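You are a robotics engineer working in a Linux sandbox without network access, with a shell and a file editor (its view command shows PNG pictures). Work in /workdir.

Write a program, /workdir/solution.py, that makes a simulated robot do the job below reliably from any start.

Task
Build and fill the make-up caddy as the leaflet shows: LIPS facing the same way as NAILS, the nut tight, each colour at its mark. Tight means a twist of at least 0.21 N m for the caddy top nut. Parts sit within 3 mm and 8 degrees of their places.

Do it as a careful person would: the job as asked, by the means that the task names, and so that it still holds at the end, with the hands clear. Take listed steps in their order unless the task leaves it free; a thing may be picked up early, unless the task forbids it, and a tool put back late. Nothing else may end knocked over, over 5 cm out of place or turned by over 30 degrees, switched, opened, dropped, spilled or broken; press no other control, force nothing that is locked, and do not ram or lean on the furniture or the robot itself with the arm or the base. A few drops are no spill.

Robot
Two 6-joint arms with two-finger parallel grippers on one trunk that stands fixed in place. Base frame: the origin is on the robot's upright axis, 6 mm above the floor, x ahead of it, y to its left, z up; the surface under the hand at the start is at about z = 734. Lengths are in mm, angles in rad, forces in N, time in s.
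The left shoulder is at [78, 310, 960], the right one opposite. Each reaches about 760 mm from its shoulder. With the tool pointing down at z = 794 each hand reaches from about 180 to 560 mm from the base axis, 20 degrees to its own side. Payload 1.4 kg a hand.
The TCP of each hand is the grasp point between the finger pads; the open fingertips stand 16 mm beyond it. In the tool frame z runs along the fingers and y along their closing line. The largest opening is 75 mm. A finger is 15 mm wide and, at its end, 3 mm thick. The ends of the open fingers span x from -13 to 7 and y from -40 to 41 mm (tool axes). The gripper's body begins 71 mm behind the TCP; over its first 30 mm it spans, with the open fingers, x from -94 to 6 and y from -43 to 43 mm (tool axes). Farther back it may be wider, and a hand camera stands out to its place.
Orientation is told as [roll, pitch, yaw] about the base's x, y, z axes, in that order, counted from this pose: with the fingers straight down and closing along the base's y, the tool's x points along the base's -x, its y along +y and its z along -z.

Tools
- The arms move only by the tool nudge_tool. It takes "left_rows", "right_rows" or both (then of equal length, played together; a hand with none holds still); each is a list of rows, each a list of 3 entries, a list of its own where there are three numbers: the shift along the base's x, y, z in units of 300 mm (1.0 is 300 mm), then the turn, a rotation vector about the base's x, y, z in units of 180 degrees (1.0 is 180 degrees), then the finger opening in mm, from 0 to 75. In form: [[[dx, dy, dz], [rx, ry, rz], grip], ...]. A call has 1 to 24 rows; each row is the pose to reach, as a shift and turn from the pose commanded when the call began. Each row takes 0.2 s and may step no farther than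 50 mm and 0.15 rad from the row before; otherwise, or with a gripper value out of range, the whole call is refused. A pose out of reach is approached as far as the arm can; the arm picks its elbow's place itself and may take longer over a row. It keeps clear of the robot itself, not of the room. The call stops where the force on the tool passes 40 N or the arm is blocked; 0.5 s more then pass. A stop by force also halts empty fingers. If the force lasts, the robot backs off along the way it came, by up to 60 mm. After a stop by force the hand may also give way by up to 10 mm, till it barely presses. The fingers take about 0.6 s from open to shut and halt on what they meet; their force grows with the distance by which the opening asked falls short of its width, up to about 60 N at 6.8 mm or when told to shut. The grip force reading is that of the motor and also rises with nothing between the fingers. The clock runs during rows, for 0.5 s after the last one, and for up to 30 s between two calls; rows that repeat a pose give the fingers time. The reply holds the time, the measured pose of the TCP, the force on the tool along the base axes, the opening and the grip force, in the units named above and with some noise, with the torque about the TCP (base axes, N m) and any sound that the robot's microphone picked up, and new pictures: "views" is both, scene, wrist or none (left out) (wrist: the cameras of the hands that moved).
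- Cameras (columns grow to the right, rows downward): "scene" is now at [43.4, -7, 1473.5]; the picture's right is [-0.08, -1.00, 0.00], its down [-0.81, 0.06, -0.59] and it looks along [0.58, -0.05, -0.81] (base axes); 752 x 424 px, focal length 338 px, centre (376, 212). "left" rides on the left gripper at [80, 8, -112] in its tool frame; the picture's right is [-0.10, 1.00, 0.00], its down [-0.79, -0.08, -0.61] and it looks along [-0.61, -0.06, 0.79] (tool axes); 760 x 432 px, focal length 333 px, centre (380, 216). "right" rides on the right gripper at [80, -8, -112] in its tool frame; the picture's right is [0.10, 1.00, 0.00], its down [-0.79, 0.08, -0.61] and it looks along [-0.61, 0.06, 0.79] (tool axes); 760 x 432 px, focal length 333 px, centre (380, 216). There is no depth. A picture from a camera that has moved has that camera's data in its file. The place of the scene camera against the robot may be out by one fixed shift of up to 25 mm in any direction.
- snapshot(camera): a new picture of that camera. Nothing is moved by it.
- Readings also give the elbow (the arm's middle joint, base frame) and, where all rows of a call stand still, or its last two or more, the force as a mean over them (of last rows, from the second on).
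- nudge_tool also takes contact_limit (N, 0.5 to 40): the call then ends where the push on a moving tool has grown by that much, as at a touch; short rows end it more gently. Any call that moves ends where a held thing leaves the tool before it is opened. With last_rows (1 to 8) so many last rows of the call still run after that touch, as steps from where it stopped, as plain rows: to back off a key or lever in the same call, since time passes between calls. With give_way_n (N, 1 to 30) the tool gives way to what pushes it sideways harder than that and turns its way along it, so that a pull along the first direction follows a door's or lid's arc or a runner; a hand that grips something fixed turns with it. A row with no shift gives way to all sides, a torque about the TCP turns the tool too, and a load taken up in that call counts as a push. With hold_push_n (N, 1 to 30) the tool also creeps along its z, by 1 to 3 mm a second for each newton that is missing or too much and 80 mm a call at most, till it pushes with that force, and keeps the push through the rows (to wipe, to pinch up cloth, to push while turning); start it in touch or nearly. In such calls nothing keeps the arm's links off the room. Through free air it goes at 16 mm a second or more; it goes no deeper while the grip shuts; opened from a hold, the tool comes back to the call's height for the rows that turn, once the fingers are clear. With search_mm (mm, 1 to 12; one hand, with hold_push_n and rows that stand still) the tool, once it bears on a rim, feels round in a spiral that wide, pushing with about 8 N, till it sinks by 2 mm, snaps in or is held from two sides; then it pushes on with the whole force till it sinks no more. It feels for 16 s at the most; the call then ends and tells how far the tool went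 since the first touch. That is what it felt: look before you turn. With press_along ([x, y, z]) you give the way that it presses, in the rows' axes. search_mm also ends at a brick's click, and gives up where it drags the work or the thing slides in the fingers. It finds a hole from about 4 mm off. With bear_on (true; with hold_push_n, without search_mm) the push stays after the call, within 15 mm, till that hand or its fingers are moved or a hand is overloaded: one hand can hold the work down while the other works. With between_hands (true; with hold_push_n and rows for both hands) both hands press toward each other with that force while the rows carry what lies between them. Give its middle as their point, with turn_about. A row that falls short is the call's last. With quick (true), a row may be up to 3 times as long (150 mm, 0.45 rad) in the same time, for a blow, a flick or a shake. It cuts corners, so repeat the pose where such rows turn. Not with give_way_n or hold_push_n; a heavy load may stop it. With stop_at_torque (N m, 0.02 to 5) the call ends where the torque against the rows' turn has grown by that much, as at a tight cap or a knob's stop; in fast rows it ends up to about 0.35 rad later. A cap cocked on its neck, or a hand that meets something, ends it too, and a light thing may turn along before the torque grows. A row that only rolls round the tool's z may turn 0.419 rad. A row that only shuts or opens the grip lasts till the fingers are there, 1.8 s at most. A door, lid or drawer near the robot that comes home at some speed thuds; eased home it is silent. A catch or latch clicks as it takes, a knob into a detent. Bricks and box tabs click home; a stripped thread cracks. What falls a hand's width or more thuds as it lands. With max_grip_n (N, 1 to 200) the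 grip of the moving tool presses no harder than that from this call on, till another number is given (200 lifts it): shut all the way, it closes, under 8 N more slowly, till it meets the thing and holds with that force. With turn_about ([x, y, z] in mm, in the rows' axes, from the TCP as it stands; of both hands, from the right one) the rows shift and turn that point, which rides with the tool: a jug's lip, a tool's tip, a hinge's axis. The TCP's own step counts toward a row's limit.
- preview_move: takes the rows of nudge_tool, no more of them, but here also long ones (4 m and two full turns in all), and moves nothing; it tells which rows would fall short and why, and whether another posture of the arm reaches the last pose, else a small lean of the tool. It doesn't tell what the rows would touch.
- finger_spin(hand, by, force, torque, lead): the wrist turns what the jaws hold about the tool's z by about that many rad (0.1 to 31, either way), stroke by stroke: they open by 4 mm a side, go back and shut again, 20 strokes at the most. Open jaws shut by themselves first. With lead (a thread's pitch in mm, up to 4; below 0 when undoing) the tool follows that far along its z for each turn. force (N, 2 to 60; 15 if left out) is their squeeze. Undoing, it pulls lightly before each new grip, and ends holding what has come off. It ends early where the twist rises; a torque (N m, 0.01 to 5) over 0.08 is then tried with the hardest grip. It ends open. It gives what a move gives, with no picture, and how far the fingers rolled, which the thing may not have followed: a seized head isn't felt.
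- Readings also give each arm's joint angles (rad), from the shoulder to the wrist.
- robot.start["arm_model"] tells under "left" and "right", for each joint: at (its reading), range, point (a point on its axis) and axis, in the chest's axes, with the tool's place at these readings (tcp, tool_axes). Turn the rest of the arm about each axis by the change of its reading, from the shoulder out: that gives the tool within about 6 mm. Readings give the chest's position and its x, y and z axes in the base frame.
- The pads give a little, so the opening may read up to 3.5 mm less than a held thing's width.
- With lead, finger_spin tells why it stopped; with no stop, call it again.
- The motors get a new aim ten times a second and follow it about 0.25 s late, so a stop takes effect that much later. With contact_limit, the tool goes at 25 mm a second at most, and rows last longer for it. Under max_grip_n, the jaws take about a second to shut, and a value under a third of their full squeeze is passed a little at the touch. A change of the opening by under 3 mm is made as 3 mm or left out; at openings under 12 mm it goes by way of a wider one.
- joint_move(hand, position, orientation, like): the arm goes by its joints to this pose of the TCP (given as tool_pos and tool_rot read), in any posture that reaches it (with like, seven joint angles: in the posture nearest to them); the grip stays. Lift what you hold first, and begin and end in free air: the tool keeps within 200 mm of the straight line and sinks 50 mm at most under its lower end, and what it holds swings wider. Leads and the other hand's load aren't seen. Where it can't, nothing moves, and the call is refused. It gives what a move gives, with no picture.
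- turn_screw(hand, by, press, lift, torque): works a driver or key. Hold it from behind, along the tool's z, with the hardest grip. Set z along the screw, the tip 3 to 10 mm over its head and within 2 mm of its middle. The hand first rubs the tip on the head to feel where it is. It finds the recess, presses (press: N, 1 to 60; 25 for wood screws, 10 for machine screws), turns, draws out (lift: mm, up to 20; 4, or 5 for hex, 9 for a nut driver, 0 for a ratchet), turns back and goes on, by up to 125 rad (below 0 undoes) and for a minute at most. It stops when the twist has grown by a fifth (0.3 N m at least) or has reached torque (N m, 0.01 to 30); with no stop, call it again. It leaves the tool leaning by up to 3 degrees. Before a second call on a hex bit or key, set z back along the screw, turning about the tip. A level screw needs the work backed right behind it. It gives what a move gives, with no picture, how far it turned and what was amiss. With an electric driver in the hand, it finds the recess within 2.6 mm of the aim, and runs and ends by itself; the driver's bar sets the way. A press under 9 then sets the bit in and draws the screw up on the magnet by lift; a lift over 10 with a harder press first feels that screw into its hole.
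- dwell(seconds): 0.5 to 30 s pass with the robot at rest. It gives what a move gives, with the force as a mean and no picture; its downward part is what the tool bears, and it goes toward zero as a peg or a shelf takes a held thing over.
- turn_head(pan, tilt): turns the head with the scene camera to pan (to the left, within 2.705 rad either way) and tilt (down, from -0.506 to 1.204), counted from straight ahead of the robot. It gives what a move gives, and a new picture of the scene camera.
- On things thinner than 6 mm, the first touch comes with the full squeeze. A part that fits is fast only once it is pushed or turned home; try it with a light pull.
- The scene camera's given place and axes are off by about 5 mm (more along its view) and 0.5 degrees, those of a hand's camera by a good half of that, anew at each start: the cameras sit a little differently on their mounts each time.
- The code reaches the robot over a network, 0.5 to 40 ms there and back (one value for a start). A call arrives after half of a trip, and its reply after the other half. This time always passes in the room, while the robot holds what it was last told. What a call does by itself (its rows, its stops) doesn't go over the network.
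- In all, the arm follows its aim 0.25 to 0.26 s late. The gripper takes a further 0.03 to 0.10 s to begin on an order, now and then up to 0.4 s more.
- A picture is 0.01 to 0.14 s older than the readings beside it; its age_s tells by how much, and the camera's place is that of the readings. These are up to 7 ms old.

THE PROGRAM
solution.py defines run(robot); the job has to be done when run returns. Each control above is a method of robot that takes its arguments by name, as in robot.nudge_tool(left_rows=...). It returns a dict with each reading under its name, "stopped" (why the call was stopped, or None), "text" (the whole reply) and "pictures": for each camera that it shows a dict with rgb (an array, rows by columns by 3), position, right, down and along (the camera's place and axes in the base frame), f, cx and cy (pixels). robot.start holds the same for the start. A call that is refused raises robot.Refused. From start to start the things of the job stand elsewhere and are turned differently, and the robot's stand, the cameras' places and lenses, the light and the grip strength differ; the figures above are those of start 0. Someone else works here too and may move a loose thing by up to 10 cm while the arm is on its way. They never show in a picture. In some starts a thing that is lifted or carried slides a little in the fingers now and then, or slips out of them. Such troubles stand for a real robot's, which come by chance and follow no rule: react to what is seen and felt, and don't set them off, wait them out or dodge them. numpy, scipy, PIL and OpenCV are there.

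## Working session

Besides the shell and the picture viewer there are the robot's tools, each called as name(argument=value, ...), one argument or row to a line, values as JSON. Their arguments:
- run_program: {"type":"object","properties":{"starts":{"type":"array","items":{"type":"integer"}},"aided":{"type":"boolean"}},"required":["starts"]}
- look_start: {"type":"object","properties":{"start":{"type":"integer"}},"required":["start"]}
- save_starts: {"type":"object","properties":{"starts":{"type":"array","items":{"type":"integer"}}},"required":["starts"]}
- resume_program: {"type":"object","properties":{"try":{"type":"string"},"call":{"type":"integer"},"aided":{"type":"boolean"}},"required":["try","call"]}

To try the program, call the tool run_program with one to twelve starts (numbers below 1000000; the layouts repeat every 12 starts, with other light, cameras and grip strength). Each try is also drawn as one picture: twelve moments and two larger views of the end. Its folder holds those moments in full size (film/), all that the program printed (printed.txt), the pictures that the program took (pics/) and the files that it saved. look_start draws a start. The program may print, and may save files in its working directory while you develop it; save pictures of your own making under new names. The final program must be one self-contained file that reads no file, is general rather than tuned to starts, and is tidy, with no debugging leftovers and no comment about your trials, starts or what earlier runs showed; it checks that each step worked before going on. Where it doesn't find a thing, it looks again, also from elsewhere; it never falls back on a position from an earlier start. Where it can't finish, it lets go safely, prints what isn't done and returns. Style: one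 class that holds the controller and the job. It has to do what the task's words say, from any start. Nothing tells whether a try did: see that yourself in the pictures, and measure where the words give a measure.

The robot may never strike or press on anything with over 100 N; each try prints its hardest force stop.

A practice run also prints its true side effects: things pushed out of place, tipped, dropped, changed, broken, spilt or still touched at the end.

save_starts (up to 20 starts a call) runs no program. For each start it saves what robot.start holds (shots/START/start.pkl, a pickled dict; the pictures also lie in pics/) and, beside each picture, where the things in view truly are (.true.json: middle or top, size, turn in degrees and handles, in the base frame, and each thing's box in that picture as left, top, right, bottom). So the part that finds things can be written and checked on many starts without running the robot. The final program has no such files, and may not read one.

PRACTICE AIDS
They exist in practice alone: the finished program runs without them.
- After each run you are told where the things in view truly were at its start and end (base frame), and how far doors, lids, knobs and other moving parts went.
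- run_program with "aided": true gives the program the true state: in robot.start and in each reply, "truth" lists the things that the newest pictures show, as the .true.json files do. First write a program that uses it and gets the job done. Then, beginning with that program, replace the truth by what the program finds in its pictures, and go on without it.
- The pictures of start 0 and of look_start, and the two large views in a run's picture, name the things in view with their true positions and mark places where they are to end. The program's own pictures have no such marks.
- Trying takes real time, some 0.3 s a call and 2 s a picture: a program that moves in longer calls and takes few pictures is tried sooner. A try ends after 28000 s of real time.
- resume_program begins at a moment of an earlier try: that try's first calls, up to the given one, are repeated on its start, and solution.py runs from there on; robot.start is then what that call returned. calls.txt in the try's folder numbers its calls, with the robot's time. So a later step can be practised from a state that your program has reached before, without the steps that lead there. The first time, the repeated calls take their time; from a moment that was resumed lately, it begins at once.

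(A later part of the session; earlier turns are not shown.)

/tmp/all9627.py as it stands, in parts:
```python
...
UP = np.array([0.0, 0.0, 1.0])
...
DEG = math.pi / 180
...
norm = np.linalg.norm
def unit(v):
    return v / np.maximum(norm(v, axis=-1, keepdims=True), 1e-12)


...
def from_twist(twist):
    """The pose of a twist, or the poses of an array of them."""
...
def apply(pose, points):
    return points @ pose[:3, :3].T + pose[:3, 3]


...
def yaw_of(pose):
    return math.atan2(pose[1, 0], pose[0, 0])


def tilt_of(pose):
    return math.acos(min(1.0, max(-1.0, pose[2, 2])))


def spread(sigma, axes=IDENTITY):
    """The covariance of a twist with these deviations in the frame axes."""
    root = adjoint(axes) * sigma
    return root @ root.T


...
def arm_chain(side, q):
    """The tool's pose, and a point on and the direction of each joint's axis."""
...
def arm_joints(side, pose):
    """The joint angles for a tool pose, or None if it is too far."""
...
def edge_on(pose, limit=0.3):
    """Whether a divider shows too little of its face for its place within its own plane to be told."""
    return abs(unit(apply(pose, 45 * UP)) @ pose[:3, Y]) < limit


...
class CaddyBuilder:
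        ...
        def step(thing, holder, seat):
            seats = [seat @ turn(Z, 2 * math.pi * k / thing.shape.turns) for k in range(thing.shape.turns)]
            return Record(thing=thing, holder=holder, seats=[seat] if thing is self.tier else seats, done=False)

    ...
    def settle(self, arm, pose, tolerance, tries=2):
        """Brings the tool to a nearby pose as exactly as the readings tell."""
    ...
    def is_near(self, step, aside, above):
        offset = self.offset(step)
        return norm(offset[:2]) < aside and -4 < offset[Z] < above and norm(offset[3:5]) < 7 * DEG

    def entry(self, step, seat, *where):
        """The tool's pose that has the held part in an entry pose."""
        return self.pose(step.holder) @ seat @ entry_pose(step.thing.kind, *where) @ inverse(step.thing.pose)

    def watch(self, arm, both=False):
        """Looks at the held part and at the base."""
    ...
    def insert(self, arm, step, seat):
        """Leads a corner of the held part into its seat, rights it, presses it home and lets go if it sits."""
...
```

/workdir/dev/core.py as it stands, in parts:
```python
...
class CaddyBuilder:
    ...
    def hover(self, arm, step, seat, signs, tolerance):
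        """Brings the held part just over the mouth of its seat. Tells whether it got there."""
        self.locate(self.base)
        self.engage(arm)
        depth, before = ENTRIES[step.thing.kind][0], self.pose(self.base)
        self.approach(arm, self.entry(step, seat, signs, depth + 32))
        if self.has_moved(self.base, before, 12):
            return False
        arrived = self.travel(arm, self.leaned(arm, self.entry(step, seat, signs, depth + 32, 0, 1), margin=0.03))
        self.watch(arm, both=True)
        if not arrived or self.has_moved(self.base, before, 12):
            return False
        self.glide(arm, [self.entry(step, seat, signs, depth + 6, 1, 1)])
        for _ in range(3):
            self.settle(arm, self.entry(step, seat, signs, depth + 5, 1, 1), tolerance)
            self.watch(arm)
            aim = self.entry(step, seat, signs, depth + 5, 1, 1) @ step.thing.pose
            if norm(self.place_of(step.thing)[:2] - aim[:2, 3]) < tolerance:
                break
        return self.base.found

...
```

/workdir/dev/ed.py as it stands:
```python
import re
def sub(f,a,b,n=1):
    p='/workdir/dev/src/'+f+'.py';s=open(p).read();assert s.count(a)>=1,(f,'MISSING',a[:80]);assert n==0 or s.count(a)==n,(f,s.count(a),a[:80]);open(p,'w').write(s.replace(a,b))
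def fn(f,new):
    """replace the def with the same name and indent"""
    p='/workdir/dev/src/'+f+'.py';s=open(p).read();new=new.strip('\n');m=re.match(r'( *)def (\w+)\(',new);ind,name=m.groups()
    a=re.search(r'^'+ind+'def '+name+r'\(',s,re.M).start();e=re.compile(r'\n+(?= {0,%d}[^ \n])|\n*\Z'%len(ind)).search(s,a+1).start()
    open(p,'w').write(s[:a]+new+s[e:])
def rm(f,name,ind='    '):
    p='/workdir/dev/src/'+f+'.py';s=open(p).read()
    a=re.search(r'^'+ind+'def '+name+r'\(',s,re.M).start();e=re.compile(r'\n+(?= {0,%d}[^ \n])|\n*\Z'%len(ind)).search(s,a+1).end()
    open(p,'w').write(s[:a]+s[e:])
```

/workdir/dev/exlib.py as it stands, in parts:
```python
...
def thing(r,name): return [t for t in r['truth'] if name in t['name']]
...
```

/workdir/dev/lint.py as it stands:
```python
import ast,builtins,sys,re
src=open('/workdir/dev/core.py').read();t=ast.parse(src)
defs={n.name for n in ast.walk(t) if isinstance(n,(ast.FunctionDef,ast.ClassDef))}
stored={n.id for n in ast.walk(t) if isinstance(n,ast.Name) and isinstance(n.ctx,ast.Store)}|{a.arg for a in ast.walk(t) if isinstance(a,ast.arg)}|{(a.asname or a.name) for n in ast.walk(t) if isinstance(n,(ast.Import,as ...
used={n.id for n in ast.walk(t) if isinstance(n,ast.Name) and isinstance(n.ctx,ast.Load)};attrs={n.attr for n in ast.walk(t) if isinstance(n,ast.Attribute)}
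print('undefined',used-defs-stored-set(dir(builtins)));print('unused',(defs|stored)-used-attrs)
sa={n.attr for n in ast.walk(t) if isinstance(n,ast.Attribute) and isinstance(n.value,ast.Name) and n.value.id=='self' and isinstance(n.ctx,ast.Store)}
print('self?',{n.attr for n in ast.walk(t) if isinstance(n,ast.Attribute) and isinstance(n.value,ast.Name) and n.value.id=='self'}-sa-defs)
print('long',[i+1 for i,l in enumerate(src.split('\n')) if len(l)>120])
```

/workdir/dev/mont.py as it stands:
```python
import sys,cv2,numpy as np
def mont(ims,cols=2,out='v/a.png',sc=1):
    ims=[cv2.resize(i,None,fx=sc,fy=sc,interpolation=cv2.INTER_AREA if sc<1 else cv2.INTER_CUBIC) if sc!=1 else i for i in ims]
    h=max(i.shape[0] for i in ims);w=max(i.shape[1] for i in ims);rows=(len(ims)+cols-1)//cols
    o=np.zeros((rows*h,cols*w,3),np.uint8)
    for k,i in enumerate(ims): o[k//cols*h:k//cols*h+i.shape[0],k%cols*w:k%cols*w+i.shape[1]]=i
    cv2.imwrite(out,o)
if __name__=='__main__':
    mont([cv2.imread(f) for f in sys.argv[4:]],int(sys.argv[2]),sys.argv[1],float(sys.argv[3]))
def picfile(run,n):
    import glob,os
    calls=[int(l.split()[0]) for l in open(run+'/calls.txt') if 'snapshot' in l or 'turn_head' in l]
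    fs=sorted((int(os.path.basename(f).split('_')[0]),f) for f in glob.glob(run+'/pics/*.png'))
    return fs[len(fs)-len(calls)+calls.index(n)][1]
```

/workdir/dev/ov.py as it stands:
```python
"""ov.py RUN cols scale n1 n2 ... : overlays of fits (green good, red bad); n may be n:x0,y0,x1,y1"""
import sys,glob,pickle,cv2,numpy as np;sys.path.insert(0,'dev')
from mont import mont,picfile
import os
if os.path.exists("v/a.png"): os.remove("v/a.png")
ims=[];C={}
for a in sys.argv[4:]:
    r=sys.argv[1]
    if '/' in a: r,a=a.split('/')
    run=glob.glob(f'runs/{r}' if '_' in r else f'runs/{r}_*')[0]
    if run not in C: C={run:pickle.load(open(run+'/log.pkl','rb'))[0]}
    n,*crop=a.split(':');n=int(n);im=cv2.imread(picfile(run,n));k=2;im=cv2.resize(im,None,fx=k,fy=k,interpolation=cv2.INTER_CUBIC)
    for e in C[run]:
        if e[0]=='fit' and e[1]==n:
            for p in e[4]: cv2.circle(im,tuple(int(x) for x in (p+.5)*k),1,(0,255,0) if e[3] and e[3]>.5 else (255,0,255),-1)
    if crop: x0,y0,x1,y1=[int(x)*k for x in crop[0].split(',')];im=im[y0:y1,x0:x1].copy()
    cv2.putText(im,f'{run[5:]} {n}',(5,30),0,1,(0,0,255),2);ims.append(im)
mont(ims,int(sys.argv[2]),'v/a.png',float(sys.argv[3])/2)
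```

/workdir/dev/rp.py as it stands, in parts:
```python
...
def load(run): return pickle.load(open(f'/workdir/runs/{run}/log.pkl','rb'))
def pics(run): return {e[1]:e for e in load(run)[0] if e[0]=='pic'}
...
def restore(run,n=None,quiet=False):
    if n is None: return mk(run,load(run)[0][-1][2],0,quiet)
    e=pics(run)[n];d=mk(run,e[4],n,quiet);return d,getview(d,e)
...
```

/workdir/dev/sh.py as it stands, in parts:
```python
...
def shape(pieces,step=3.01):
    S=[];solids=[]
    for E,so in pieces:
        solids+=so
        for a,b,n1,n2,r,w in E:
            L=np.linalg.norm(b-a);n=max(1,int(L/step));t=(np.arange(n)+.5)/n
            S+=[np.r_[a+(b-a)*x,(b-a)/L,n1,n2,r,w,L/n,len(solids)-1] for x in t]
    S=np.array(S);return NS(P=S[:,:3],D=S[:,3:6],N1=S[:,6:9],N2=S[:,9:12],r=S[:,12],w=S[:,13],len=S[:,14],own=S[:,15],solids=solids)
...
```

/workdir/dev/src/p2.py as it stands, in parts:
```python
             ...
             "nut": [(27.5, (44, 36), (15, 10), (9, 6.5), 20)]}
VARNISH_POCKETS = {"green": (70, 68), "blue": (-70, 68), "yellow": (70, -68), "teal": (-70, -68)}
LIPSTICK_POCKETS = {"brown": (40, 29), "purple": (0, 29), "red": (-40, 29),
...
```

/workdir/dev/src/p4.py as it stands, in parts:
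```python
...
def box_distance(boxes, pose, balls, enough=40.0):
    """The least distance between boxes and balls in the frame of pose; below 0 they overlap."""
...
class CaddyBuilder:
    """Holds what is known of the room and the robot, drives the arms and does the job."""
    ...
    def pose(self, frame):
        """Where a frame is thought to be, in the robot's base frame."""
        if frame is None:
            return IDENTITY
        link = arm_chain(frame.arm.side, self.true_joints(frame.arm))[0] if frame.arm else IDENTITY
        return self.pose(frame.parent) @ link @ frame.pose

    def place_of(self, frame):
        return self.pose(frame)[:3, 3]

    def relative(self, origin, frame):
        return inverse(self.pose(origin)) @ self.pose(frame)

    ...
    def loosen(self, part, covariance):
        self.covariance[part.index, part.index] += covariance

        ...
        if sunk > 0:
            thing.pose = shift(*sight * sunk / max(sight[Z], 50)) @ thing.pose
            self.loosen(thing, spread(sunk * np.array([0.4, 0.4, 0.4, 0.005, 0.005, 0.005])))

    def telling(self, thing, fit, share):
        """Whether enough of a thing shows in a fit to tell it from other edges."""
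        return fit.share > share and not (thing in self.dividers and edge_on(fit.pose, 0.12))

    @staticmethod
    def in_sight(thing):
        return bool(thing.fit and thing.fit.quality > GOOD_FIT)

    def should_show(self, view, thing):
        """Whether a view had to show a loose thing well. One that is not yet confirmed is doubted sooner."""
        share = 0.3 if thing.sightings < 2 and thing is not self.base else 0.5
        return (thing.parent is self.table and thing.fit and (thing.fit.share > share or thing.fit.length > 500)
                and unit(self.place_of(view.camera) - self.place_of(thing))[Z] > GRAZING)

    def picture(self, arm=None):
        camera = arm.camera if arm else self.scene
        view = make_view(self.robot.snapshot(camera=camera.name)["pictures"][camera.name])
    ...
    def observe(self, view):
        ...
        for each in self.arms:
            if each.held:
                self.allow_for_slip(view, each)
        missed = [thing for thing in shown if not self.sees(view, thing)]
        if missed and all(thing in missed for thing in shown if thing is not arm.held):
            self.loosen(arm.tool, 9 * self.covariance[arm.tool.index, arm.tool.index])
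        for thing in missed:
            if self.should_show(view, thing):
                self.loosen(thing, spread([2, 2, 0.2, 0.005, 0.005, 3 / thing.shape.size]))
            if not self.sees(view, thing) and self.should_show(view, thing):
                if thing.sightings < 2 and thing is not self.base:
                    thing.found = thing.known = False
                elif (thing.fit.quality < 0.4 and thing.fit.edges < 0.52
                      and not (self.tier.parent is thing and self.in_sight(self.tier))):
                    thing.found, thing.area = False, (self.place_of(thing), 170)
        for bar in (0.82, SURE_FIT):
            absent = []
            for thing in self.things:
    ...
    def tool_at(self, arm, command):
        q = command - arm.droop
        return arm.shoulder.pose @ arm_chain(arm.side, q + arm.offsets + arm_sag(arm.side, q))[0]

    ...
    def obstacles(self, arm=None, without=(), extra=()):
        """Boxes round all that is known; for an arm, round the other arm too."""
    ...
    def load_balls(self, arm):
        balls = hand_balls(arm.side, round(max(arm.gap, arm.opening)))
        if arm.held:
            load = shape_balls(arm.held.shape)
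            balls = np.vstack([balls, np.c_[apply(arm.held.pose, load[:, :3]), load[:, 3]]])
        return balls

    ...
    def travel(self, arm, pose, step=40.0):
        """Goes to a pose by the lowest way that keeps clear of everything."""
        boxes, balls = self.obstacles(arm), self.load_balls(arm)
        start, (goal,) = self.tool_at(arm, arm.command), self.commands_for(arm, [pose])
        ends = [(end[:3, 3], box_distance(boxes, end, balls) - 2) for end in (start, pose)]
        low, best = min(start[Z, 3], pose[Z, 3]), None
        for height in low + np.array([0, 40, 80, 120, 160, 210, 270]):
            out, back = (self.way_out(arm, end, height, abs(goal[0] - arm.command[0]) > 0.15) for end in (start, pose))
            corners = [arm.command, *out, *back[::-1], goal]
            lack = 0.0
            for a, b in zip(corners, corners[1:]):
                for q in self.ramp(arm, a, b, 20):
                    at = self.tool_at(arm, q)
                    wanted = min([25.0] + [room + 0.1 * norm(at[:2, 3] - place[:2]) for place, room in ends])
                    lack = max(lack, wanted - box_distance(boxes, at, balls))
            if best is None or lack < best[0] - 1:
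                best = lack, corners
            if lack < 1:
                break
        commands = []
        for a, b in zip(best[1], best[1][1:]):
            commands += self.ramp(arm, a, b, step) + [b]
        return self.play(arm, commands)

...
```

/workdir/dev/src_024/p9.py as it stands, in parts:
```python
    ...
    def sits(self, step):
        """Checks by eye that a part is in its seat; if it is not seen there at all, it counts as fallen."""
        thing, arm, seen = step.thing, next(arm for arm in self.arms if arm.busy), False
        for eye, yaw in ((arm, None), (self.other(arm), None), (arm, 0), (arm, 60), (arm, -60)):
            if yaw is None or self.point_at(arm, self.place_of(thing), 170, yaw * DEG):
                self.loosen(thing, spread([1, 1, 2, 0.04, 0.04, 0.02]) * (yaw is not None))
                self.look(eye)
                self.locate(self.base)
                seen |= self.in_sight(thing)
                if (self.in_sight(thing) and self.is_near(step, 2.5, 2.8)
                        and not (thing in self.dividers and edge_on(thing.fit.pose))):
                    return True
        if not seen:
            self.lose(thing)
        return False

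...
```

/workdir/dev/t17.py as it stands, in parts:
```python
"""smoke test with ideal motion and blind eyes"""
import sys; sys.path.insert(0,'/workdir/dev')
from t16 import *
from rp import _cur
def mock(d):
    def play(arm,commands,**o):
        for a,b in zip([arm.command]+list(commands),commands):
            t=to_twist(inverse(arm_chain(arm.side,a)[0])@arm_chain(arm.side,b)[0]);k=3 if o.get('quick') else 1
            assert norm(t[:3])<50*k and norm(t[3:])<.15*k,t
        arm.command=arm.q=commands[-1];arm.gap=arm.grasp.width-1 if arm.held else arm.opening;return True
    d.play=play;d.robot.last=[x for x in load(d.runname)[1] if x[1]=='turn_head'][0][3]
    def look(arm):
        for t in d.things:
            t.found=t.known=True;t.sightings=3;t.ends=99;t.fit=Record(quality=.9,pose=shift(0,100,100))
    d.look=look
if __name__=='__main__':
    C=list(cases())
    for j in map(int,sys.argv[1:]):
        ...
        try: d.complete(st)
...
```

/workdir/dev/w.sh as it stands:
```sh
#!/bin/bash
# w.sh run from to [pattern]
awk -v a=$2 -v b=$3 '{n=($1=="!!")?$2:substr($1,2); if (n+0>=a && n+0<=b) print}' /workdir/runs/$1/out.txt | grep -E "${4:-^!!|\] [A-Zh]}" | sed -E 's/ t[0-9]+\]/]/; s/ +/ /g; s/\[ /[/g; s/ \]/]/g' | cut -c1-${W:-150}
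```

```bash
cd /workdir; cat dev/rp.py; cat > dev/t24.py <<'E'
import sys; sys.path.insert(0,'/workdir/dev')
from rp import *
for run in sys.argv[1:]:
    ev, log = pickle.load(open(f'/workdir/runs/{run}/log.pkl','rb'))
    out=[]
    for e in ev:
        if e[0]=='pic':
            st=e[4]
            arm=[a for a in st['arms'] if a.held is st['tier']]
            if arm:
                b=CaddyBuilder.__new__(CaddyBuilder); b.__dict__.update(st)
                cam=[a.camera for a in b.arms if a.name==e[2]][0]
                P=b.relative(cam,b.tier)
                out.append(f"{e[1]}{e[2][0]}{'*' if cam is arm[0].camera else ''}:{-unit(P[:3,3]+9*P[:3,2])@P[:3,2]:.2f}")
    print(run,' '.join(out[:9]))
E
python3 dev/t24.py $(ls runs | grep '^024')
```

```text
"""offline replay helpers: from rp import *; d,view=restore('009_start0',21); view=advance(d,23)"""
import sys,glob,json,io,os;sys.path.insert(0,'/workdir/dev')
os.environ['OMP_NUM_THREADS']='1';os.environ['OPENBLAS_NUM_THREADS']='1'
os.system('cd /workdir; cat dev/src/p[0-9].py dev/src/wrap.py > /tmp/all%d.py'%os.getpid())
exec(compile(open('/tmp/all%d.py'%os.getpid()).read().replace("OUT = open('out.txt', 'w', buffering=1)","OUT = sys.stdout"),'/tmp/all%d.py'%os.getpid(),'exec'))
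from mont import mont,picfile
SH=dict(base=base_shape(),tray=tray_shape(),divider=divider_shape(),tier=tier_shape(),nut=nut_shape(),lipstick=lipstick_shape(),varnish=varnish_shape())
@lru_cache(2)
def load(run): return pickle.load(open(f'/workdir/runs/{run}/log.pkl','rb'))
def pics(run): return {e[1]:e for e in load(run)[0] if e[0]=='pic'}
def mk(run,st,n,quiet):
    d=Dev.__new__(Dev);d.__dict__.update(copy.deepcopy(st));d.events=[];d.robot=Record(n=n,t=0,truth=None);d.runname=run
    for t in d.things: t.shape=SH[t.kind];t.__dict__.setdefault("ends",math.inf);t.__dict__.setdefault("misses",[]);t.__dict__.setdefault("duds",[]);t.__dict__.setdefault("strayed",t.kind in LOW_GRIPS and (t.ends<1e9 or tilt_of(t.pose)>.1))
    if d.fences: d.fences=[fences(d.pose(t),a.side) for a,t in zip(d.arms,d.trays)]
    d.state=lambda:None
    if quiet: d.say=lambda *a:None
    return d
def getview(d,e):
    pic=dict(e[3],rgb=cv2.imread(picfile('/workdir/runs/'+d.runname,e[1]))[:,:,::-1]);d.robot.n=e[1];d.robot.pic=pic;d.robot.snapshot=lambda camera:{'pictures':{camera:pic}}
    return d.picture({'left':d.arms[0],'right':d.arms[1]}.get(e[2]))
def restore(run,n=None,quiet=False):
    if n is None: return mk(run,load(run)[0][-1][2],0,quiet)
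    e=pics(run)[n];d=mk(run,e[4],n,quiet);return d,getview(d,e)
def advance(d,n):
    e=pics(d.runname)[n]
    for k,name,a,r in load(d.runname)[1]:
        if d.robot.n<k<n: d.read(r,d.arms["right_rows" in a])
    for a,b in zip(d.arms,e[4]['arms']): a.command=b.command;a.opening=b.opening
    return getview(d,e)
def truth(start):
    T={}
    for f in glob.glob(f'/workdir/shots/{start%12}/pics/*.true.json')+glob.glob(f'/workdir/runs/00[389]_start{start%12}/pics/*.true.json'):
        for t in json.load(open(f))['things']: T[t['name'],round(t['centre'][0]/8) if 'divider' in t['name'] else 0]=t
    return list(T.values())
def draw(d,view,things=None,k=2,crop=None,poses=()):
    im=cv2.resize(np.ascontiguousarray(d.robot.pic['rgb'][:,:,::-1]),None,fx=k,fy=k,interpolation=cv2.INTER_CUBIC)
    for t,P in [(t,d.relative(view.camera,t)) for t in (d.things if things is None else things) if t.found]+list(poses):
        for p in outline(view,t.shape,P,d.blockers(view,t)).pixels: cv2.circle(im,tuple(int(x) for x in (p+.5)*k),1,(0,255,0),-1)
    if crop: im=im[crop[1]*k:crop[3]*k,crop[0]*k:crop[2]*k]
    return im
024_start72 362l*:0.09 364l*:0.09 365r:0.45 369l*:0.09 372l*:0.09 376l*:0.09 379l*:0.09
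024_start73 402l*:0.15 404l*:0.16 405r:0.63 409l*:0.16 412l*:0.17 415l*:0.17 418l*:0.17 422l*:0.16 423r:0.58
024_start74 341l*:0.59 343l*:0.60 344r:0.44 348l*:0.60 352l*:0.60
024_start75 358l*:0.28 360l*:0.28 361r:0.47 365l*:0.27 368l*:0.28 370l*:0.28 374l*:0.28
024_start76 418l*:0.07 420l*:0.05 421r:0.46 425l*:0.05 428l*:0.05 430l*:0.05 434l*:0.05
024_start77 419l*:0.32 421l*:0.32 422r:0.40 426l*:0.32 429l*:0.31 433l*:0.31
024_start78 416l*:0.39 418l*:0.38 419r:0.43 423l*:0.38 427l*:0.38 429l*:0.38
024_start79 499l*:0.63 502l*:0.62 503r:0.44 507l*:0.68 509l*:0.68 511l*:0.68 515l*:0.68
024_start80 562l*:0.01 564l*:0.01 565r:0.47 569l*:0.04 572l*:0.04 576l*:0.04
024_start81 379l*:0.55 381l*:0.56 382r:0.47 386l*:0.55 389l*:0.55 393l*:0.55
024_start82 384l*:0.03 386l*:0.03 387r:0.51 391l*:0.03 394l*:0.03 396l*:0.03 400l*:0.03
024_start83 450l*:0.55 469l*:0.78 471l*:0.79 472r:0.44 476l*:0.79 480l*:0.79
```

```bash
cd /workdir; cat > dev/t25.py <<'E'
import sys; sys.path.insert(0,'/workdir/dev')
from rp import *
run=sys.argv[1]; a,b=map(int,sys.argv[2:4])
for n,e in pics(run).items():
    if a<=n<=b:
        d=CaddyBuilder.__new__(CaddyBuilder); d.__dict__.update(e[4])
        T=[t for t in (e[5] or []) if 'base' in t['name']]
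        P=d.pose(d.base)
        print(n,e[2],P[:3,3],round(yaw_of(P)/DEG,1),[(t['centre'],t.get('turn_deg',t.get('turn'))) for t in T], (d.arms[1].q*1000).round(), ((d.arms[1].q-d.arms[1].command)*1000).round())
E
python3 dev/t25.py 024_start73 370 430; W=170 dev/w.sh 024_start73 370 396 '.' | grep -E 'base|WATCH|WORK|TAKE|SITS'; sed -n '/^def fit_shape/,/^def [a-z]*_*[a-z]*(/p;/^def refine/,/^def fit/p' dev/src/p3.py | head -90
```

```text
370 right [ 339.2 -194.2  744.4] -18.7 [([348.0, -192.0, 806.0], None)] [  228.  -298.  2207.  1110.  1223. -1313.] [-7.  8. -8. -3.  8.  3.]
372 right [ 339.1 -194.2  744.4] -18.9 [([348.0, -192.0, 806.0], None)] [  275.    -9.  2280.   909.  1244. -1271.] [ 1. -8. -9. 14. -8. -5.]
373 left [ 339.  -194.3  744.4] -18.8 [([348.0, -192.0, 806.0], None)] [  275.    -9.  2280.   909.  1244. -1271.] [ 1. -8. -9. 14. -8. -5.]
377 right [ 339.  -194.6  744.4] -18.7 [([348.0, -192.0, 806.0], None)] [  270.    47.  2375.   768.  1252. -1264.] [ 3.  0.  5. -4. -2. -2.]
380 right [ 338.9 -194.6  744.4] -18.9 [([348.0, -192.0, 806.0], None)] [  273.    50.  2372.   774.  1257. -1254.] [ 1.  0.  4.  1.  1. -4.]
384 right [ 338.9 -194.6  744.4] -18.9 [([348.0, -192.0, 806.0], None)] [  241.   -72.  2585.   520.  1223. -1274.] [ 1. -6. -5.  2. -2.  1.]
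388 right [ 339.  -194.4  744.4] -18.8 [([348.0, -192.0, 806.0], None)] [  238.  -190.  2477.   750.  1221. -1275.] [ 2.  2. -0.  3.  0. -1.]
392 left [ 338.8 -194.6  744.4] -18.9 [([348.0, -192.0, 806.0], None)] [ -579.  -293.  1754.  1405.  1076. -1806.] [-9.  7.  4.  5.  9. -6.]
396 left [ 338.8 -194.6  744.4] -18.9 [([348.0, -192.0, 806.0], None)] [ -579.  -294.  1754.  1405.  1076. -1806.] [-9.  7.  4.  5.  9. -6.]
399 left [ 338.8 -194.6  744.4] -18.9 [([348.0, -192.0, 806.0], None)] [ -579.  -294.  1754.  1405.  1076. -1806.] [-9.  7.  4.  5.  9. -6.]
402 left [ 338.8 -194.6  744.4] -18.9 [([348.0, -192.0, 806.0], None)] [ -579.  -294.  1754.  1405.  1076. -1806.] [-9.  7.  4.  5.  9. -6.]
404 left [ 338.8 -194.6  744.4] -18.9 [([334.0, -191.0, 806.0], None)] [ -579.  -294.  1754.  1405.  1076. -1806.] [-9.  7.  4.  5.  9. -6.]
405 right [ 338.8 -194.6  744.4] -18.9 [([334.0, -191.0, 806.0], None)] [ -579.  -294.  1754.  1405.  1076. -1806.] [-9.  7.  4.  5.  9. -6.]
409 left [ 336.4 -193.1  744.4] -21.6 [([334.0, -191.0, 806.0], None)] [ -579.  -294.  1754.  1405.  1076. -1806.] [-9.  7.  4.  5.  9. -6.]
412 left [ 335.6 -193.4  744.4] -21.1 [([334.0, -191.0, 806.0], None)] [ -579.  -294.  1754.  1405.  1076. -1806.] [-9.  7.  4.  5.  9. -6.]
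415 left [ 335.  -192.1  744.5] -20.3 [([334.0, -191.0, 806.0], None)] [ -579.  -294.  1754.  1405.  1076. -1806.] [-9.  7.  4.  5.  9. -6.]
418 left [ 335.4 -189.9  744.5] -19.7 [([334.0, -191.0, 806.0], None)] [ -580.  -294.  1754.  1405.  1075. -1806.] [-9.  7.  4.  5.  8. -6.]
422 left [ 334.4 -190.4  744.5] -18.7 [([334.0, -191.0, 806.0], None)] [ -580.  -294.  1754.  1405.  1075. -1806.] [-9.  7.  4.  5.  8. -6.]
423 right [ 333.3 -191.1  744.5] -18.5 [([334.0, -191.0, 806.0], None)] [ -580.  -294.  1754.  1405.  1075. -1806.] [-9.  7.  4.  5.  8. -6.]
427 left [ 324.4 -193.8  744.2] -18.6 [([334.0, -191.0, 806.0], None)] [ -580.  -294.  1754.  1405.  1075. -1806.] [-9.  7.  4.  5.  8. -6.]
429 left [ 325.  -193.6  744.1] -18.7 [([334.0, -191.0, 806.0], None)] [ -580.  -294.  1754.  1405.  1075. -1806.] [-9.  7.  4.  5.  8. -6.]
[370] . r base q0.84 e0.84 p0.95 sh0.32 s1.2 d1.2 r0.3 
[370] WATCH [-0.2 5.8 128.2] [0.9 0.1 -0.1] inhand [-0.4 -0.2 -2.1 -0.5 -1.1 -0.3] 15.7
[372] . r base q0.76 e0.77 p0.96 sh0.39 s1.3 d1.1 r0.3 
[373] . l base q0.93 e0.94 p0.97 sh0.53 s1.6 d0.5 r0.0 
[373] WATCH [-4.4 2.4 54.3] [-6.5 -5.9 0.7] inhand [-0.4 -0.2 -2.1 -0.5 -1.2 -0.8] 15.7
[377] . r base q0.78 e0.78 p0.94 sh0.35 s1.0 d1.3 r0.1 
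[377] WATCH [2.1 -1.8 21.4] [-6.7 -6.5 0.5] inhand [-0.4 -0.3 -2. -0.5 -1.4 -1.2] 15.7
[380] . r base q0.76 e0.76 p0.94 sh0.35 s0.9 d1.3 r0.2 
[380] WATCH [2.1 -2.8 21.8] [-6.7 -6.9 0.6] inhand [-0.4 -0.2 -2. -0.5 -1.4 -1.5] 15.7
[382] WORK True [-0.3 0.2 1.1] [-0.1 -0.2 0.1] F [1.0, 0.8, 3.4]
[383] WORK True [-0.7 0.3 1.1] [-0. 0.1 -0.3] F [-0.6, 0.0, 1.7]
[384] . r base q0.78 e0.78 p0.93 sh0.34 s0.7 d0.8 r0.1 
[384] WATCH [0.1 0. 0.9] [-0.1 0. -0.4] inhand [-0.4 -0.2 -2. -0.5 -1.4 -1.5] 15.7
[388] . r base q0.79 e0.79 p0.94 sh0.42 s0.4 d0.6 r0.1 
[388] SITS teal varnish True 0.79 [0.4 0.2 0.2] [0.1 -0.2 -0.2]
[388] TAKE tier left [659.7 128.5 761.8] yaw 110.3 tilt 13.0 tilt 50 [-55.3 34.3 24.4]
def refine(view, shape, colour, expected, prior, pose, blockers):
    """Draws a shape from pose onto the nearest edges. Gives None if too little of it shows."""
    stiffness = np.linalg.inv(prior)
    for scales in ((2.5, 2.0, 1.5), (1.2, 1.0, 0.8), (0.6, 0.6, 0.6)):
        line = outline(view, shape, pose, blockers)
        if line.length < 30:
            return None
        offsets, strengths = edge_peaks(view, line, round(2 * scales[0] + 1))
        for scale in scales:
            moved = ((project(view, apply(pose, line.points)) - line.pixels) * line.normals).sum(1)
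            pull = strengths / (1 + ((offsets - moved[:, None]) / scale) ** 2) ** 2
            pick = np.arange(len(pull)), pull.argmax(1)
            miss, weight = offsets[pick] - moved, line.weight * pull[pick] / 0.35 ** 2
            slopes = pixel_slopes(view, pose, line.points, line.normals)
            information = slopes.T @ (slopes * weight[:, None])
            force = slopes.T @ (weight * miss) - stiffness @ to_twist(inverse(expected) @ pose)
            pose = pose @ from_twist(np.linalg.solve(information + stiffness, force))
    twist = to_twist(inverse(expected) @ pose)
    edges = line.weight @ (np.minimum(2 * strengths[pick], 1) / (1 + (miss / 0.9) ** 4)) / line.weight.sum()
    paint = 1.0
    if colour:
        index, weight = visible_skin(view, shape, pose, blockers)
        paint = (weight @ colour_map(view, colour)[index] + 0.3) / (weight.sum() + 0.5)
    surprise = math.sqrt(twist @ stiffness @ twist)
    return Record(pose=pose, twist=twist, information=information, edges=edges, paint=paint, share=line.share,
                  length=line.length, surprise=surprise,
                  quality=edges - max(0.0, 0.55 - paint) - 0.004 * surprise ** 2)


def fit_shape(view, shape, colour, expected, prior, blockers, depth=None):
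def fit_shape(view, shape, colour, expected, prior, blockers, depth=None):
    """The best fit near the expected pose; a wide prior is first searched with a swarm of poses."""
    line = outline(view, shape, expected, blockers)
    if line.length < 30:
        return None
    slopes = pixel_slopes(view, expected, line.points, line.normals)
    metric, stiffness = slopes.T @ slopes / len(slopes), np.linalg.inv(prior)
    scale = math.sqrt(np.trace(metric @ prior))
    starts = [np.zeros(6)]
    if scale > 1.5:
        random = np.random.default_rng(0)
        depth = depth_map(view, blockers) if depth is None else depth
        swarm = random.standard_normal((int(min(120 * scale, 3000)), 6)) @ np.linalg.cholesky(prior).T * 1.3
        scale = min(max(scale / 3, 2.0), 12.0)
        while True:
            rates = rate_poses(view, shape, colour, expected @ from_twist(swarm), scale, depth)
            swarm = swarm[np.argsort(0.003 * ((swarm @ stiffness) * swarm).sum(1) - rates)]
            if scale < 1.2:
                break
            jitter = np.linalg.cholesky(np.linalg.inv(3 * stiffness + 3 * metric / scale ** 2))
            swarm = np.vstack([swarm[:25], swarm[:25].repeat(14, 0) + random.standard_normal((350, 6)) @ jitter.T])
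            scale *= 0.75
        while len(swarm) and len(starts) < 3:
            starts.append(swarm[0])
            apart = swarm - swarm[0]
            swarm = swarm[((apart @ metric) * apart).sum(1) > 2.5 ** 2]
    fits = [refine(view, shape, colour, expected, prior, expected @ from_twist(start), blockers) for start in starts]
    return max(filter(None, fits), key=lambda fit: fit.quality, default=None)


def end_evidence(view, thing, pose, blockers):
```

```bash
cd /workdir; cat > dev/t26.py <<'E'
import sys; sys.path.insert(0,'/workdir/dev')
from rp import *
for run in sys.argv[1:]:
    last=None; out=[]
    for n,e in pics(run).items():
        T=[t for t in (e[5] or []) if 'base' in t['name']]
        if not T: continue
        c=np.array(T[0]['centre']); 
        if last is not None and norm(c-last[1])>3:
            held=[a.held.name for a in e[4]['arms'] if a.held]
            out.append(f"{last[0]}-{n} {(c-last[1])[:2]} {held}")
        last=n,c
    print(run,'; '.join(out))
E
python3 dev/t26.py $(ls runs | grep '^024'); cat runs/024_start73/printed.txt | head; ls runs/024_start73
```

```text
024_start72 57-75 [-210.   51.] []; 82-94 [-1. -7.] []
024_start73 56-72 [-140.   53.] []; 144-157 [-2.  4.] []; 402-404 [-14.   1.] ['tier']
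024_start74 57-73 [-166.    4.] []
024_start75 60-76 [-160.   75.] []; 83-96 [-3. -7.] []
024_start76 60-76 [-175.   14.] []; 85-97 [4. 2.] []
024_start77 72-86 [-129.   -9.] []; 94-106 [ 3. -1.] []; 114-126 [-1. -3.] []
024_start78 59-78 [-289.   45.] []; 88-100 [79. 31.] []
024_start79 58-76 [-215.   46.] []
024_start80 58-77 [-189.   96.] []; 86-97 [-5.  0.] []; 123-134 [-53.  66.] []; 141-153 [ 60. -65.] []; 265-276 [-3.  1.] []
024_start81 58-74 [-165.   50.] []; 82-96 [-4. -6.] []
024_start82 56-75 [-190.  130.] []; 85-98 [0. 7.] []
024_start83 61-77 [-150.  -16.] []; 84-98 [ -3. -12.] []
The caddy is built and filled.
calls.txt
film
film.png
log.pkl
out.txt
pics
printed.txt
solution.py
```

```bash
cd /workdir; cat > dev/t27.py <<'E'
import sys; sys.path.insert(0,'/workdir/dev')
from rp import *
run=sys.argv[1]; n=int(sys.argv[2])
d,view=restore(run,n,True)
arm=[a for a in d.arms if a.held][0]
k,name,a,r=[l for l in load(run)[1] if l[0]==n+1][0]
start=arm_chain(arm.side,arm.command)[0]
boxes,balls=d.obstacles(arm),d.load_balls(arm)
for row in a[arm.name+'_rows']:
    P=from_twist(np.r_[0,0,0,np.array(row[1])*math.pi])@start; P[:3,3]=start[:3,3]+300*np.array(row[0])
    q=arm_joints(arm.side,P); T=d.tool_at(arm,q); H=T@arm.held.pose
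    print(T[:3,3],H[:3,3],round(yaw_of(H)/DEG),round(tilt_of(H)/DEG), round(box_distance(boxes,T,balls),1), apply(H,arm.held.shape.coarse.points)[:,2].min().round(1)-d.place_of(d.base)[2])
print(r[arm.name+'_contact_force'], d.place_of(d.base))
E
python3 dev/t27.py 024_start73 402; python3 dev/ov.py 024_start73 2 1.0 402 404 405 423
```

```text
[630.6  51.2 832.4] [651.5 108.1 796.2] 103 11 -20.4 37.77396725750634
[614.7  32.9 836.2] [641.7  87.4 800.4] 96 11 4.5 41.973967257506274
[598.1  15.5 840.3] [631.   66.8 804.7] 89 12 29.8 46.0739672575063
[580.9  -0.9 844.7] [619.4  46.2 809.1] 82 12 34.7 50.17396725750632
[563.1 -16.4 849.3] [606.9  25.8 813.6] 74 13 39.2 54.473967257506274
[544.8 -31.1 854.1] [593.4   5.5 818.3] 67 14 40.0 58.87396725750625
[526.1 -44.8 859.1] [578.8 -14.7 823.2] 60 14 40.0 63.473967257506274
[507.  -57.7 864.3] [563.1 -34.5 828.3] 52 14 40.0 68.47396725750627
[487.6 -69.8 869.6] [546.2 -54.1 833.6] 45 14 40.0 73.87396725750625
[467.7 -81.1 875. ] [528.1 -73.2 839.3] 37 14 40.0 79.87396725750625
[447.6 -91.6 880.6] [508.6 -91.8 845.3] 30 13 36.0 86.47396725750627
[ 427.1 -101.3  886.4] [ 487.9 -109.8  851.6] 23 12 24.8 93.77396725750634
[ 406.3 -110.2  892.2] [ 466.  -126.9  858.5] 16 11 32.5 101.97396725750627
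[ 385.2 -118.3  898.3] [ 442.7 -143.1  865.8] 8 9 26.0 110.97396725750627
[ 363.8 -125.7  904.5] [ 418.3 -158.1  873.6] 1 7 13.9 120.97396725750627
[ 342.1 -132.2  910.9] [ 392.8 -171.9  882.1] -6 5 14.5 131.87396725750625
[ 320.2 -137.8  917.6] [ 366.2 -184.3  891.1] -12 3 35.2 143.87396725750625
[ 298.  -142.6  924.4] [ 338.8 -195.1  900.8] -19 1 40.0 155.97396725750627
[ 298.  -142.6  924.4] [ 338.8 -195.1  900.8] -19 1 40.0 155.97396725750627
[1.5, -2.2, -0.5] [ 338.8 -194.6  744.4]
```

View /workdir/v/a.png

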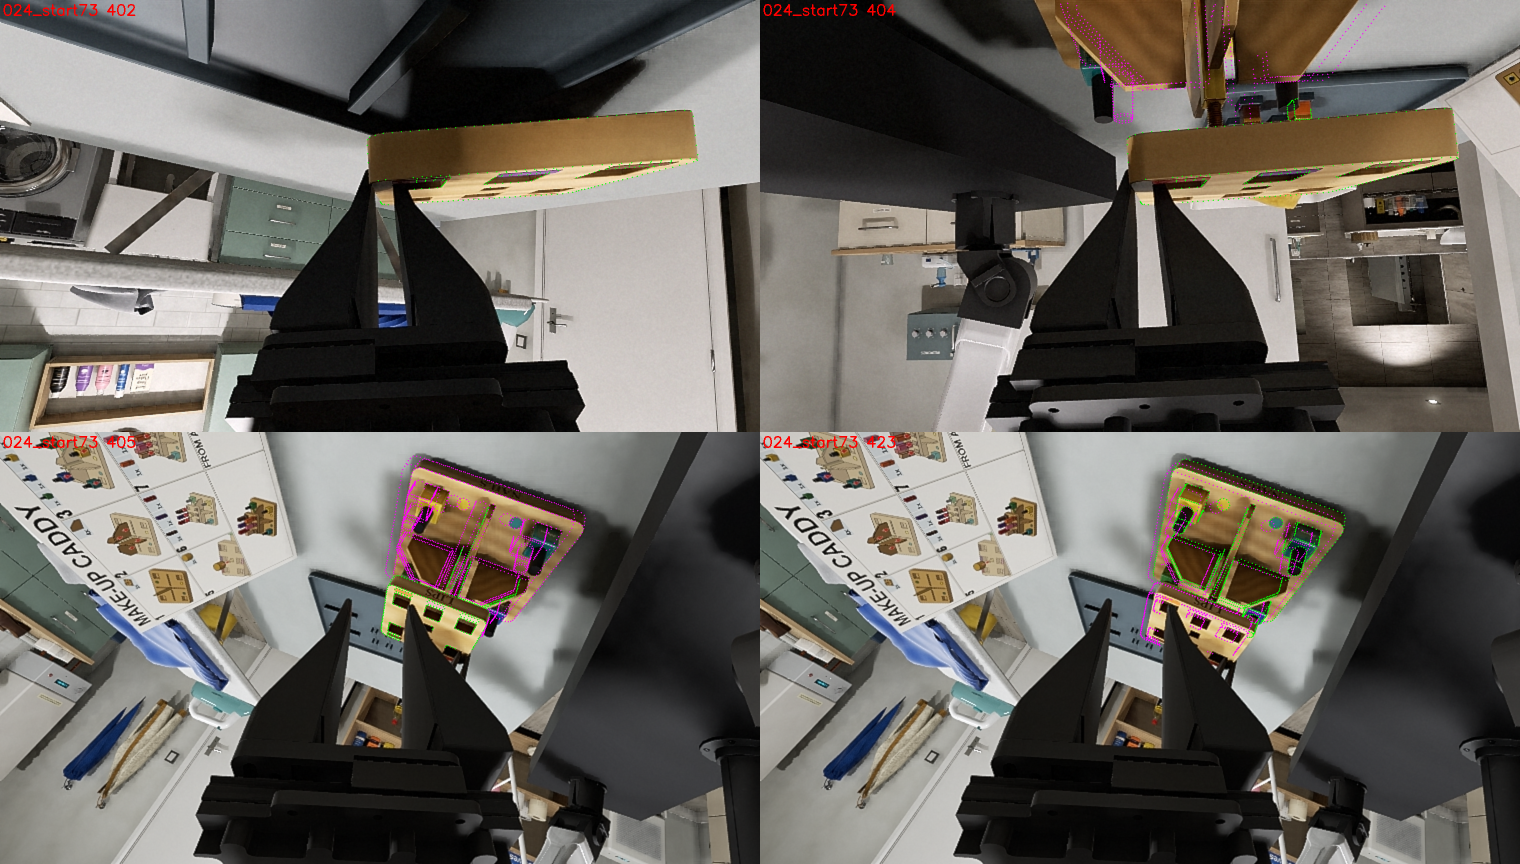

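```bash
cd /workdir; grep -n 'edge_on' dev/src/p*.py; python3 - <<'E'
import sys; sys.path.insert(0,'/workdir/dev')
from ed import *
import inspect; print(inspect.getsource(sub))
E
```

```text
dev/src/p3.py:286:def edge_on(pose, limit=0.3):
dev/src/p4.py:178:        if frame in self.dividers and edge_on(pose):
dev/src/p4.py:186:        if edge_on(expected) if thing in self.dividers else view.camera is not arm.camera:
dev/src/p4.py:245:        return fit.share > share and not (thing in self.dividers and edge_on(fit.pose, 0.12))
dev/src/p7.py:36:            if (high is not None and not (flat and edge_on(eye @ high @ arm.held.pose, 0.45))
dev/src/p9.py:165:                        and not (thing in self.dividers and edge_on(thing.fit.pose))):
def sub(f,a,b,n=1):
    p='/workdir/dev/src/'+f+'.py';s=open(p).read();assert s.count(a)>=1,(f,'MISSING',a[:80]);assert n==0 or s.count(a)==n,(f,s.count(a),a[:80]);open(p,'w').write(s.replace(a,b))
```

```bash
cd /workdir; python3 - <<'E'
import sys; sys.path.insert(0,'/workdir/dev')
from ed import *
sub('p3','''def edge_on(pose, limit=0.3):
    """Whether a divider shows too little of its face for its place within its own plane to be told."""
    return abs(unit(apply(pose, 45 * UP)) @ pose[:3, Y]) < limit
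''','''def edge_on(thing, pose, limit=0.3):
    """Whether a thing is flat and shows too little of its face for its place within that plane to be told."""
    sight = unit(apply(pose, thing.shape.centre)) @ pose[:3, :3]
    return thing.kind in FLAT_ALONG and abs(sight[FLAT_ALONG[thing.kind]]) < limit
''')
sub('p2','''VARNISH_POCKETS = {''','''FLAT_ALONG = {"divider": Y, "tier": Z}
VARNISH_POCKETS = {''')
sub('p4','frame in self.dividers and edge_on(pose)','frame in self.dividers and edge_on(frame, pose)')
sub('p4','if edge_on(expected) if thing in self.dividers else view.camera is not arm.camera:','if edge_on(thing, expected) or thing.kind not in FLAT_ALONG and view.camera is not arm.camera:')
sub('p4','''    def telling(self, thing, fit, share):
        """Whether enough of a thing shows in a fit to tell it from other edges."""
        return fit.share > share and not (thing in self.dividers and edge_on(fit.pose, 0.12))
''','''    @staticmethod
    def telling(thing, fit, share):
        """Whether enough of a thing shows in a fit to tell it from other edges."""
        return fit.share > share and not edge_on(thing, fit.pose, 0.12)
''')
sub('p7','edge_on(eye @ high @ arm.held.pose, 0.45)','edge_on(arm.held, eye @ high @ arm.held.pose, 0.45)')
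sub('p9','''                seen |= self.in_sight(thing)
                if (self.in_sight(thing) and self.is_near(step, 2.5, 2.8)
                        and not (thing in self.dividers and edge_on(thing.fit.pose))):
''','''                thing.pose[Z, 3] = max(thing.pose[Z, 3], step.seats[0][Z, 3])
                seen |= self.in_sight(thing)
                if self.in_sight(thing) and self.is_near(step, 2.5, 2.8) and not edge_on(thing, thing.fit.pose):
''')
sub('p7','''            self.settle(arm, self.entry(step, seat, signs, depth + 5, 1, 1), tolerance)
            self.watch(arm)
''','''            self.settle(arm, self.entry(step, seat, signs, depth + 5, 1, 1), tolerance)
            self.watch(arm, both=step.thing is self.tier)
''')
sub('p4','''                self.loosen(thing, spread([2, 2, 0.2, 0.005, 0.005, 3 / thing.shape.size]))
''','''                doubt = 7 if thing is self.base else 2
                self.loosen(thing, spread([doubt, doubt, 0.2, 0.005, 0.005, 1.5 * doubt / thing.shape.size]))
''')
sub('p4','''                    wanted = min([25.0] + [room + 0.1 * norm(at[:2, 3] - place[:2]) for place, room in ends])
                    lack = max(lack, wanted - box_distance(boxes, at, balls))
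''','''                    wanted = min(np.interp(norm(at[:2, 3] - place), [0, 150], [room, 25]) for place, room in ends)
                    lack = math.hypot(lack, max(0.0, wanted - box_distance(boxes, at, balls)))
''')
sub('p4','''        ends = [(end[:3, 3], box_distance(boxes, end, balls) - 2) for end in (start, pose)]
''','''        ends = [(end[:2, 3], box_distance(boxes, end, balls, 27) - 2) for end in (start, pose)]
''')
E
python3 dev/lint.py; grep -n 'thing.pose\b' dev/src/p9.py | head -3; dev/b.sh; timeout 900 python3 dev/t17.py 6 7 15 | tail -5
```

```text
undefined {'trouble'}
unused {'__init__', '_'}
self? set()
long []
42:        options = self.landings(arm, thing, inverse(thing.pose), arm.gap, spots)
48:            return self.column(arm, self.landing(thing, spot, inverse(thing.pose)), [height])[0]
74:                attitude = shift(*-thing.pose[:3, 3]) @ thing.pose
6 blue varnish False RESTAGE RESTAGED DISLODGE DRAG LOST RESTAGE RESTAGED DISLODGE DRAG LOST RESTAGE RESTAGED DISLODGE DRAG LOST RESTAGE RESTAGED DISLODGE DRAG LOST RESTAGE RESTAGED DISLODGE DRAG LOST RESTAGE RESTAGED DISLODGE DRAG LOST
7 beige lipstick False SETDOWN SETDOWN RESTAGE TAKE TOOK SETDOWN RESTAGED TAKE TOOK HOVER HOVER HOVER HOVER HOVER HOVER INSERTED SETDOWN TAKE TOOK HOVER HOVER HOVER HOVER HOVER HOVER INSERTED SETDOWN TAKE TOOK HOVER
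15 divider False SETDOWN SETDOWN RESTAGE TAKE TOOK SETDOWN RESTAGED TAKE TOOK HOVER HOVER HOVER HOVER HOVER HOVER INSERTED SETDOWN TAKE TOOK HOVER HOVER HOVER HOVER HOVER HOVER INSERTED SETDOWN TAKE TOOK HOVER
```

run_program(
  starts=[85],
  aided=true,
)

```text
start 85: the program ran to its end; ended at 1761 s after 957 calls; force stops 0; side effects: none; picture: runs/025_start85/film.png
truly, at the start (base frame, mm): caddy base middle [490.0, -249.0, 807.0], turned -79.0 degrees; caddy divider middle [450.0, 95.0, 794.0], turned -101.0 degrees; caddy divider middle [484.0, 88.0, 794.0], turned -101.0 degrees; caddy divider middle [518.0, 81.0, 794.0], turned -101.0 degrees; caddy divider middle [553.0, 75.0, 794.0], turned -101.0 degrees; teal nail varnish middle [446.0, -558.0, 788.0], turned -100.0 degrees; yellow nail varnish middle [478.0, -463.0, 788.0], turned -120.0 degrees; blue nail varnish middle [478.0, -621.0, 788.0], turned -93.0 degrees; green nail varnish middle [510.0, -527.0, 788.0], turned -113.0 degrees; caddy top tier middle [667.0, 134.0, 772.0], turned 110.0 degrees; beige square lipstick middle [383.0, -511.0, 788.0], turned -108.0 degrees; pink square lipstick middle [306.0, -553.0, 788.0], turned -108.0 degrees; orange square lipstick middle [404.0, -449.0, 788.0], turned -108.0 degrees; red square lipstick middle [326.0, -492.0, 788.0], turned -108.0 degrees; purple square lipstick middle [363.0, -572.0, 788.0], turned -108.0 degrees; brown square lipstick middle [347.0, -430.0, 788.0], turned -108.0 degrees
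truly, at the end (base frame, mm): caddy base middle [336.0, -192.0, 807.0], turned -33.0 degrees; caddy divider middle [379.0, -219.0, 797.0], turned -33.0 degrees; caddy divider middle [294.0, -163.0, 797.0], turned 147.0 degrees; caddy divider middle [364.0, -149.0, 797.0], turned 57.0 degrees; caddy divider middle [309.0, -233.0, 797.0], turned -123.0 degrees; teal nail varnish middle [240.0, -210.0, 791.0], turned -123.0 degrees; yellow nail varnish middle [357.0, -287.0, 791.0], turned -123.0 degrees; blue nail varnish middle [315.0, -96.0, 791.0], turned -33.0 degrees; green nail varnish middle [432.0, -173.0, 791.0], turned -123.0 degrees; caddy top tier middle [337.0, -191.0, 848.0], turned -33.0 degrees; beige square lipstick middle [383.0, -511.0, 788.0], turned -108.0 degrees; pink square lipstick middle [306.0, -553.0, 788.0], turned -108.0 degrees; orange square lipstick middle [404.0, -449.0, 788.0], turned -108.0 degrees; red square lipstick middle [326.0, -492.0, 788.0], turned -108.0 degrees; purple square lipstick middle [363.0, -572.0, 788.0], turned -108.0 degrees; brown square lipstick middle [347.0, -430.0, 788.0], turned -108.0 degrees
Stopped: the brown lipstick could not be put in. Not done: brown lipstick, purple lipstick, red lipstick, orange lipstick, pink lipstick, beige lipstick.
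```

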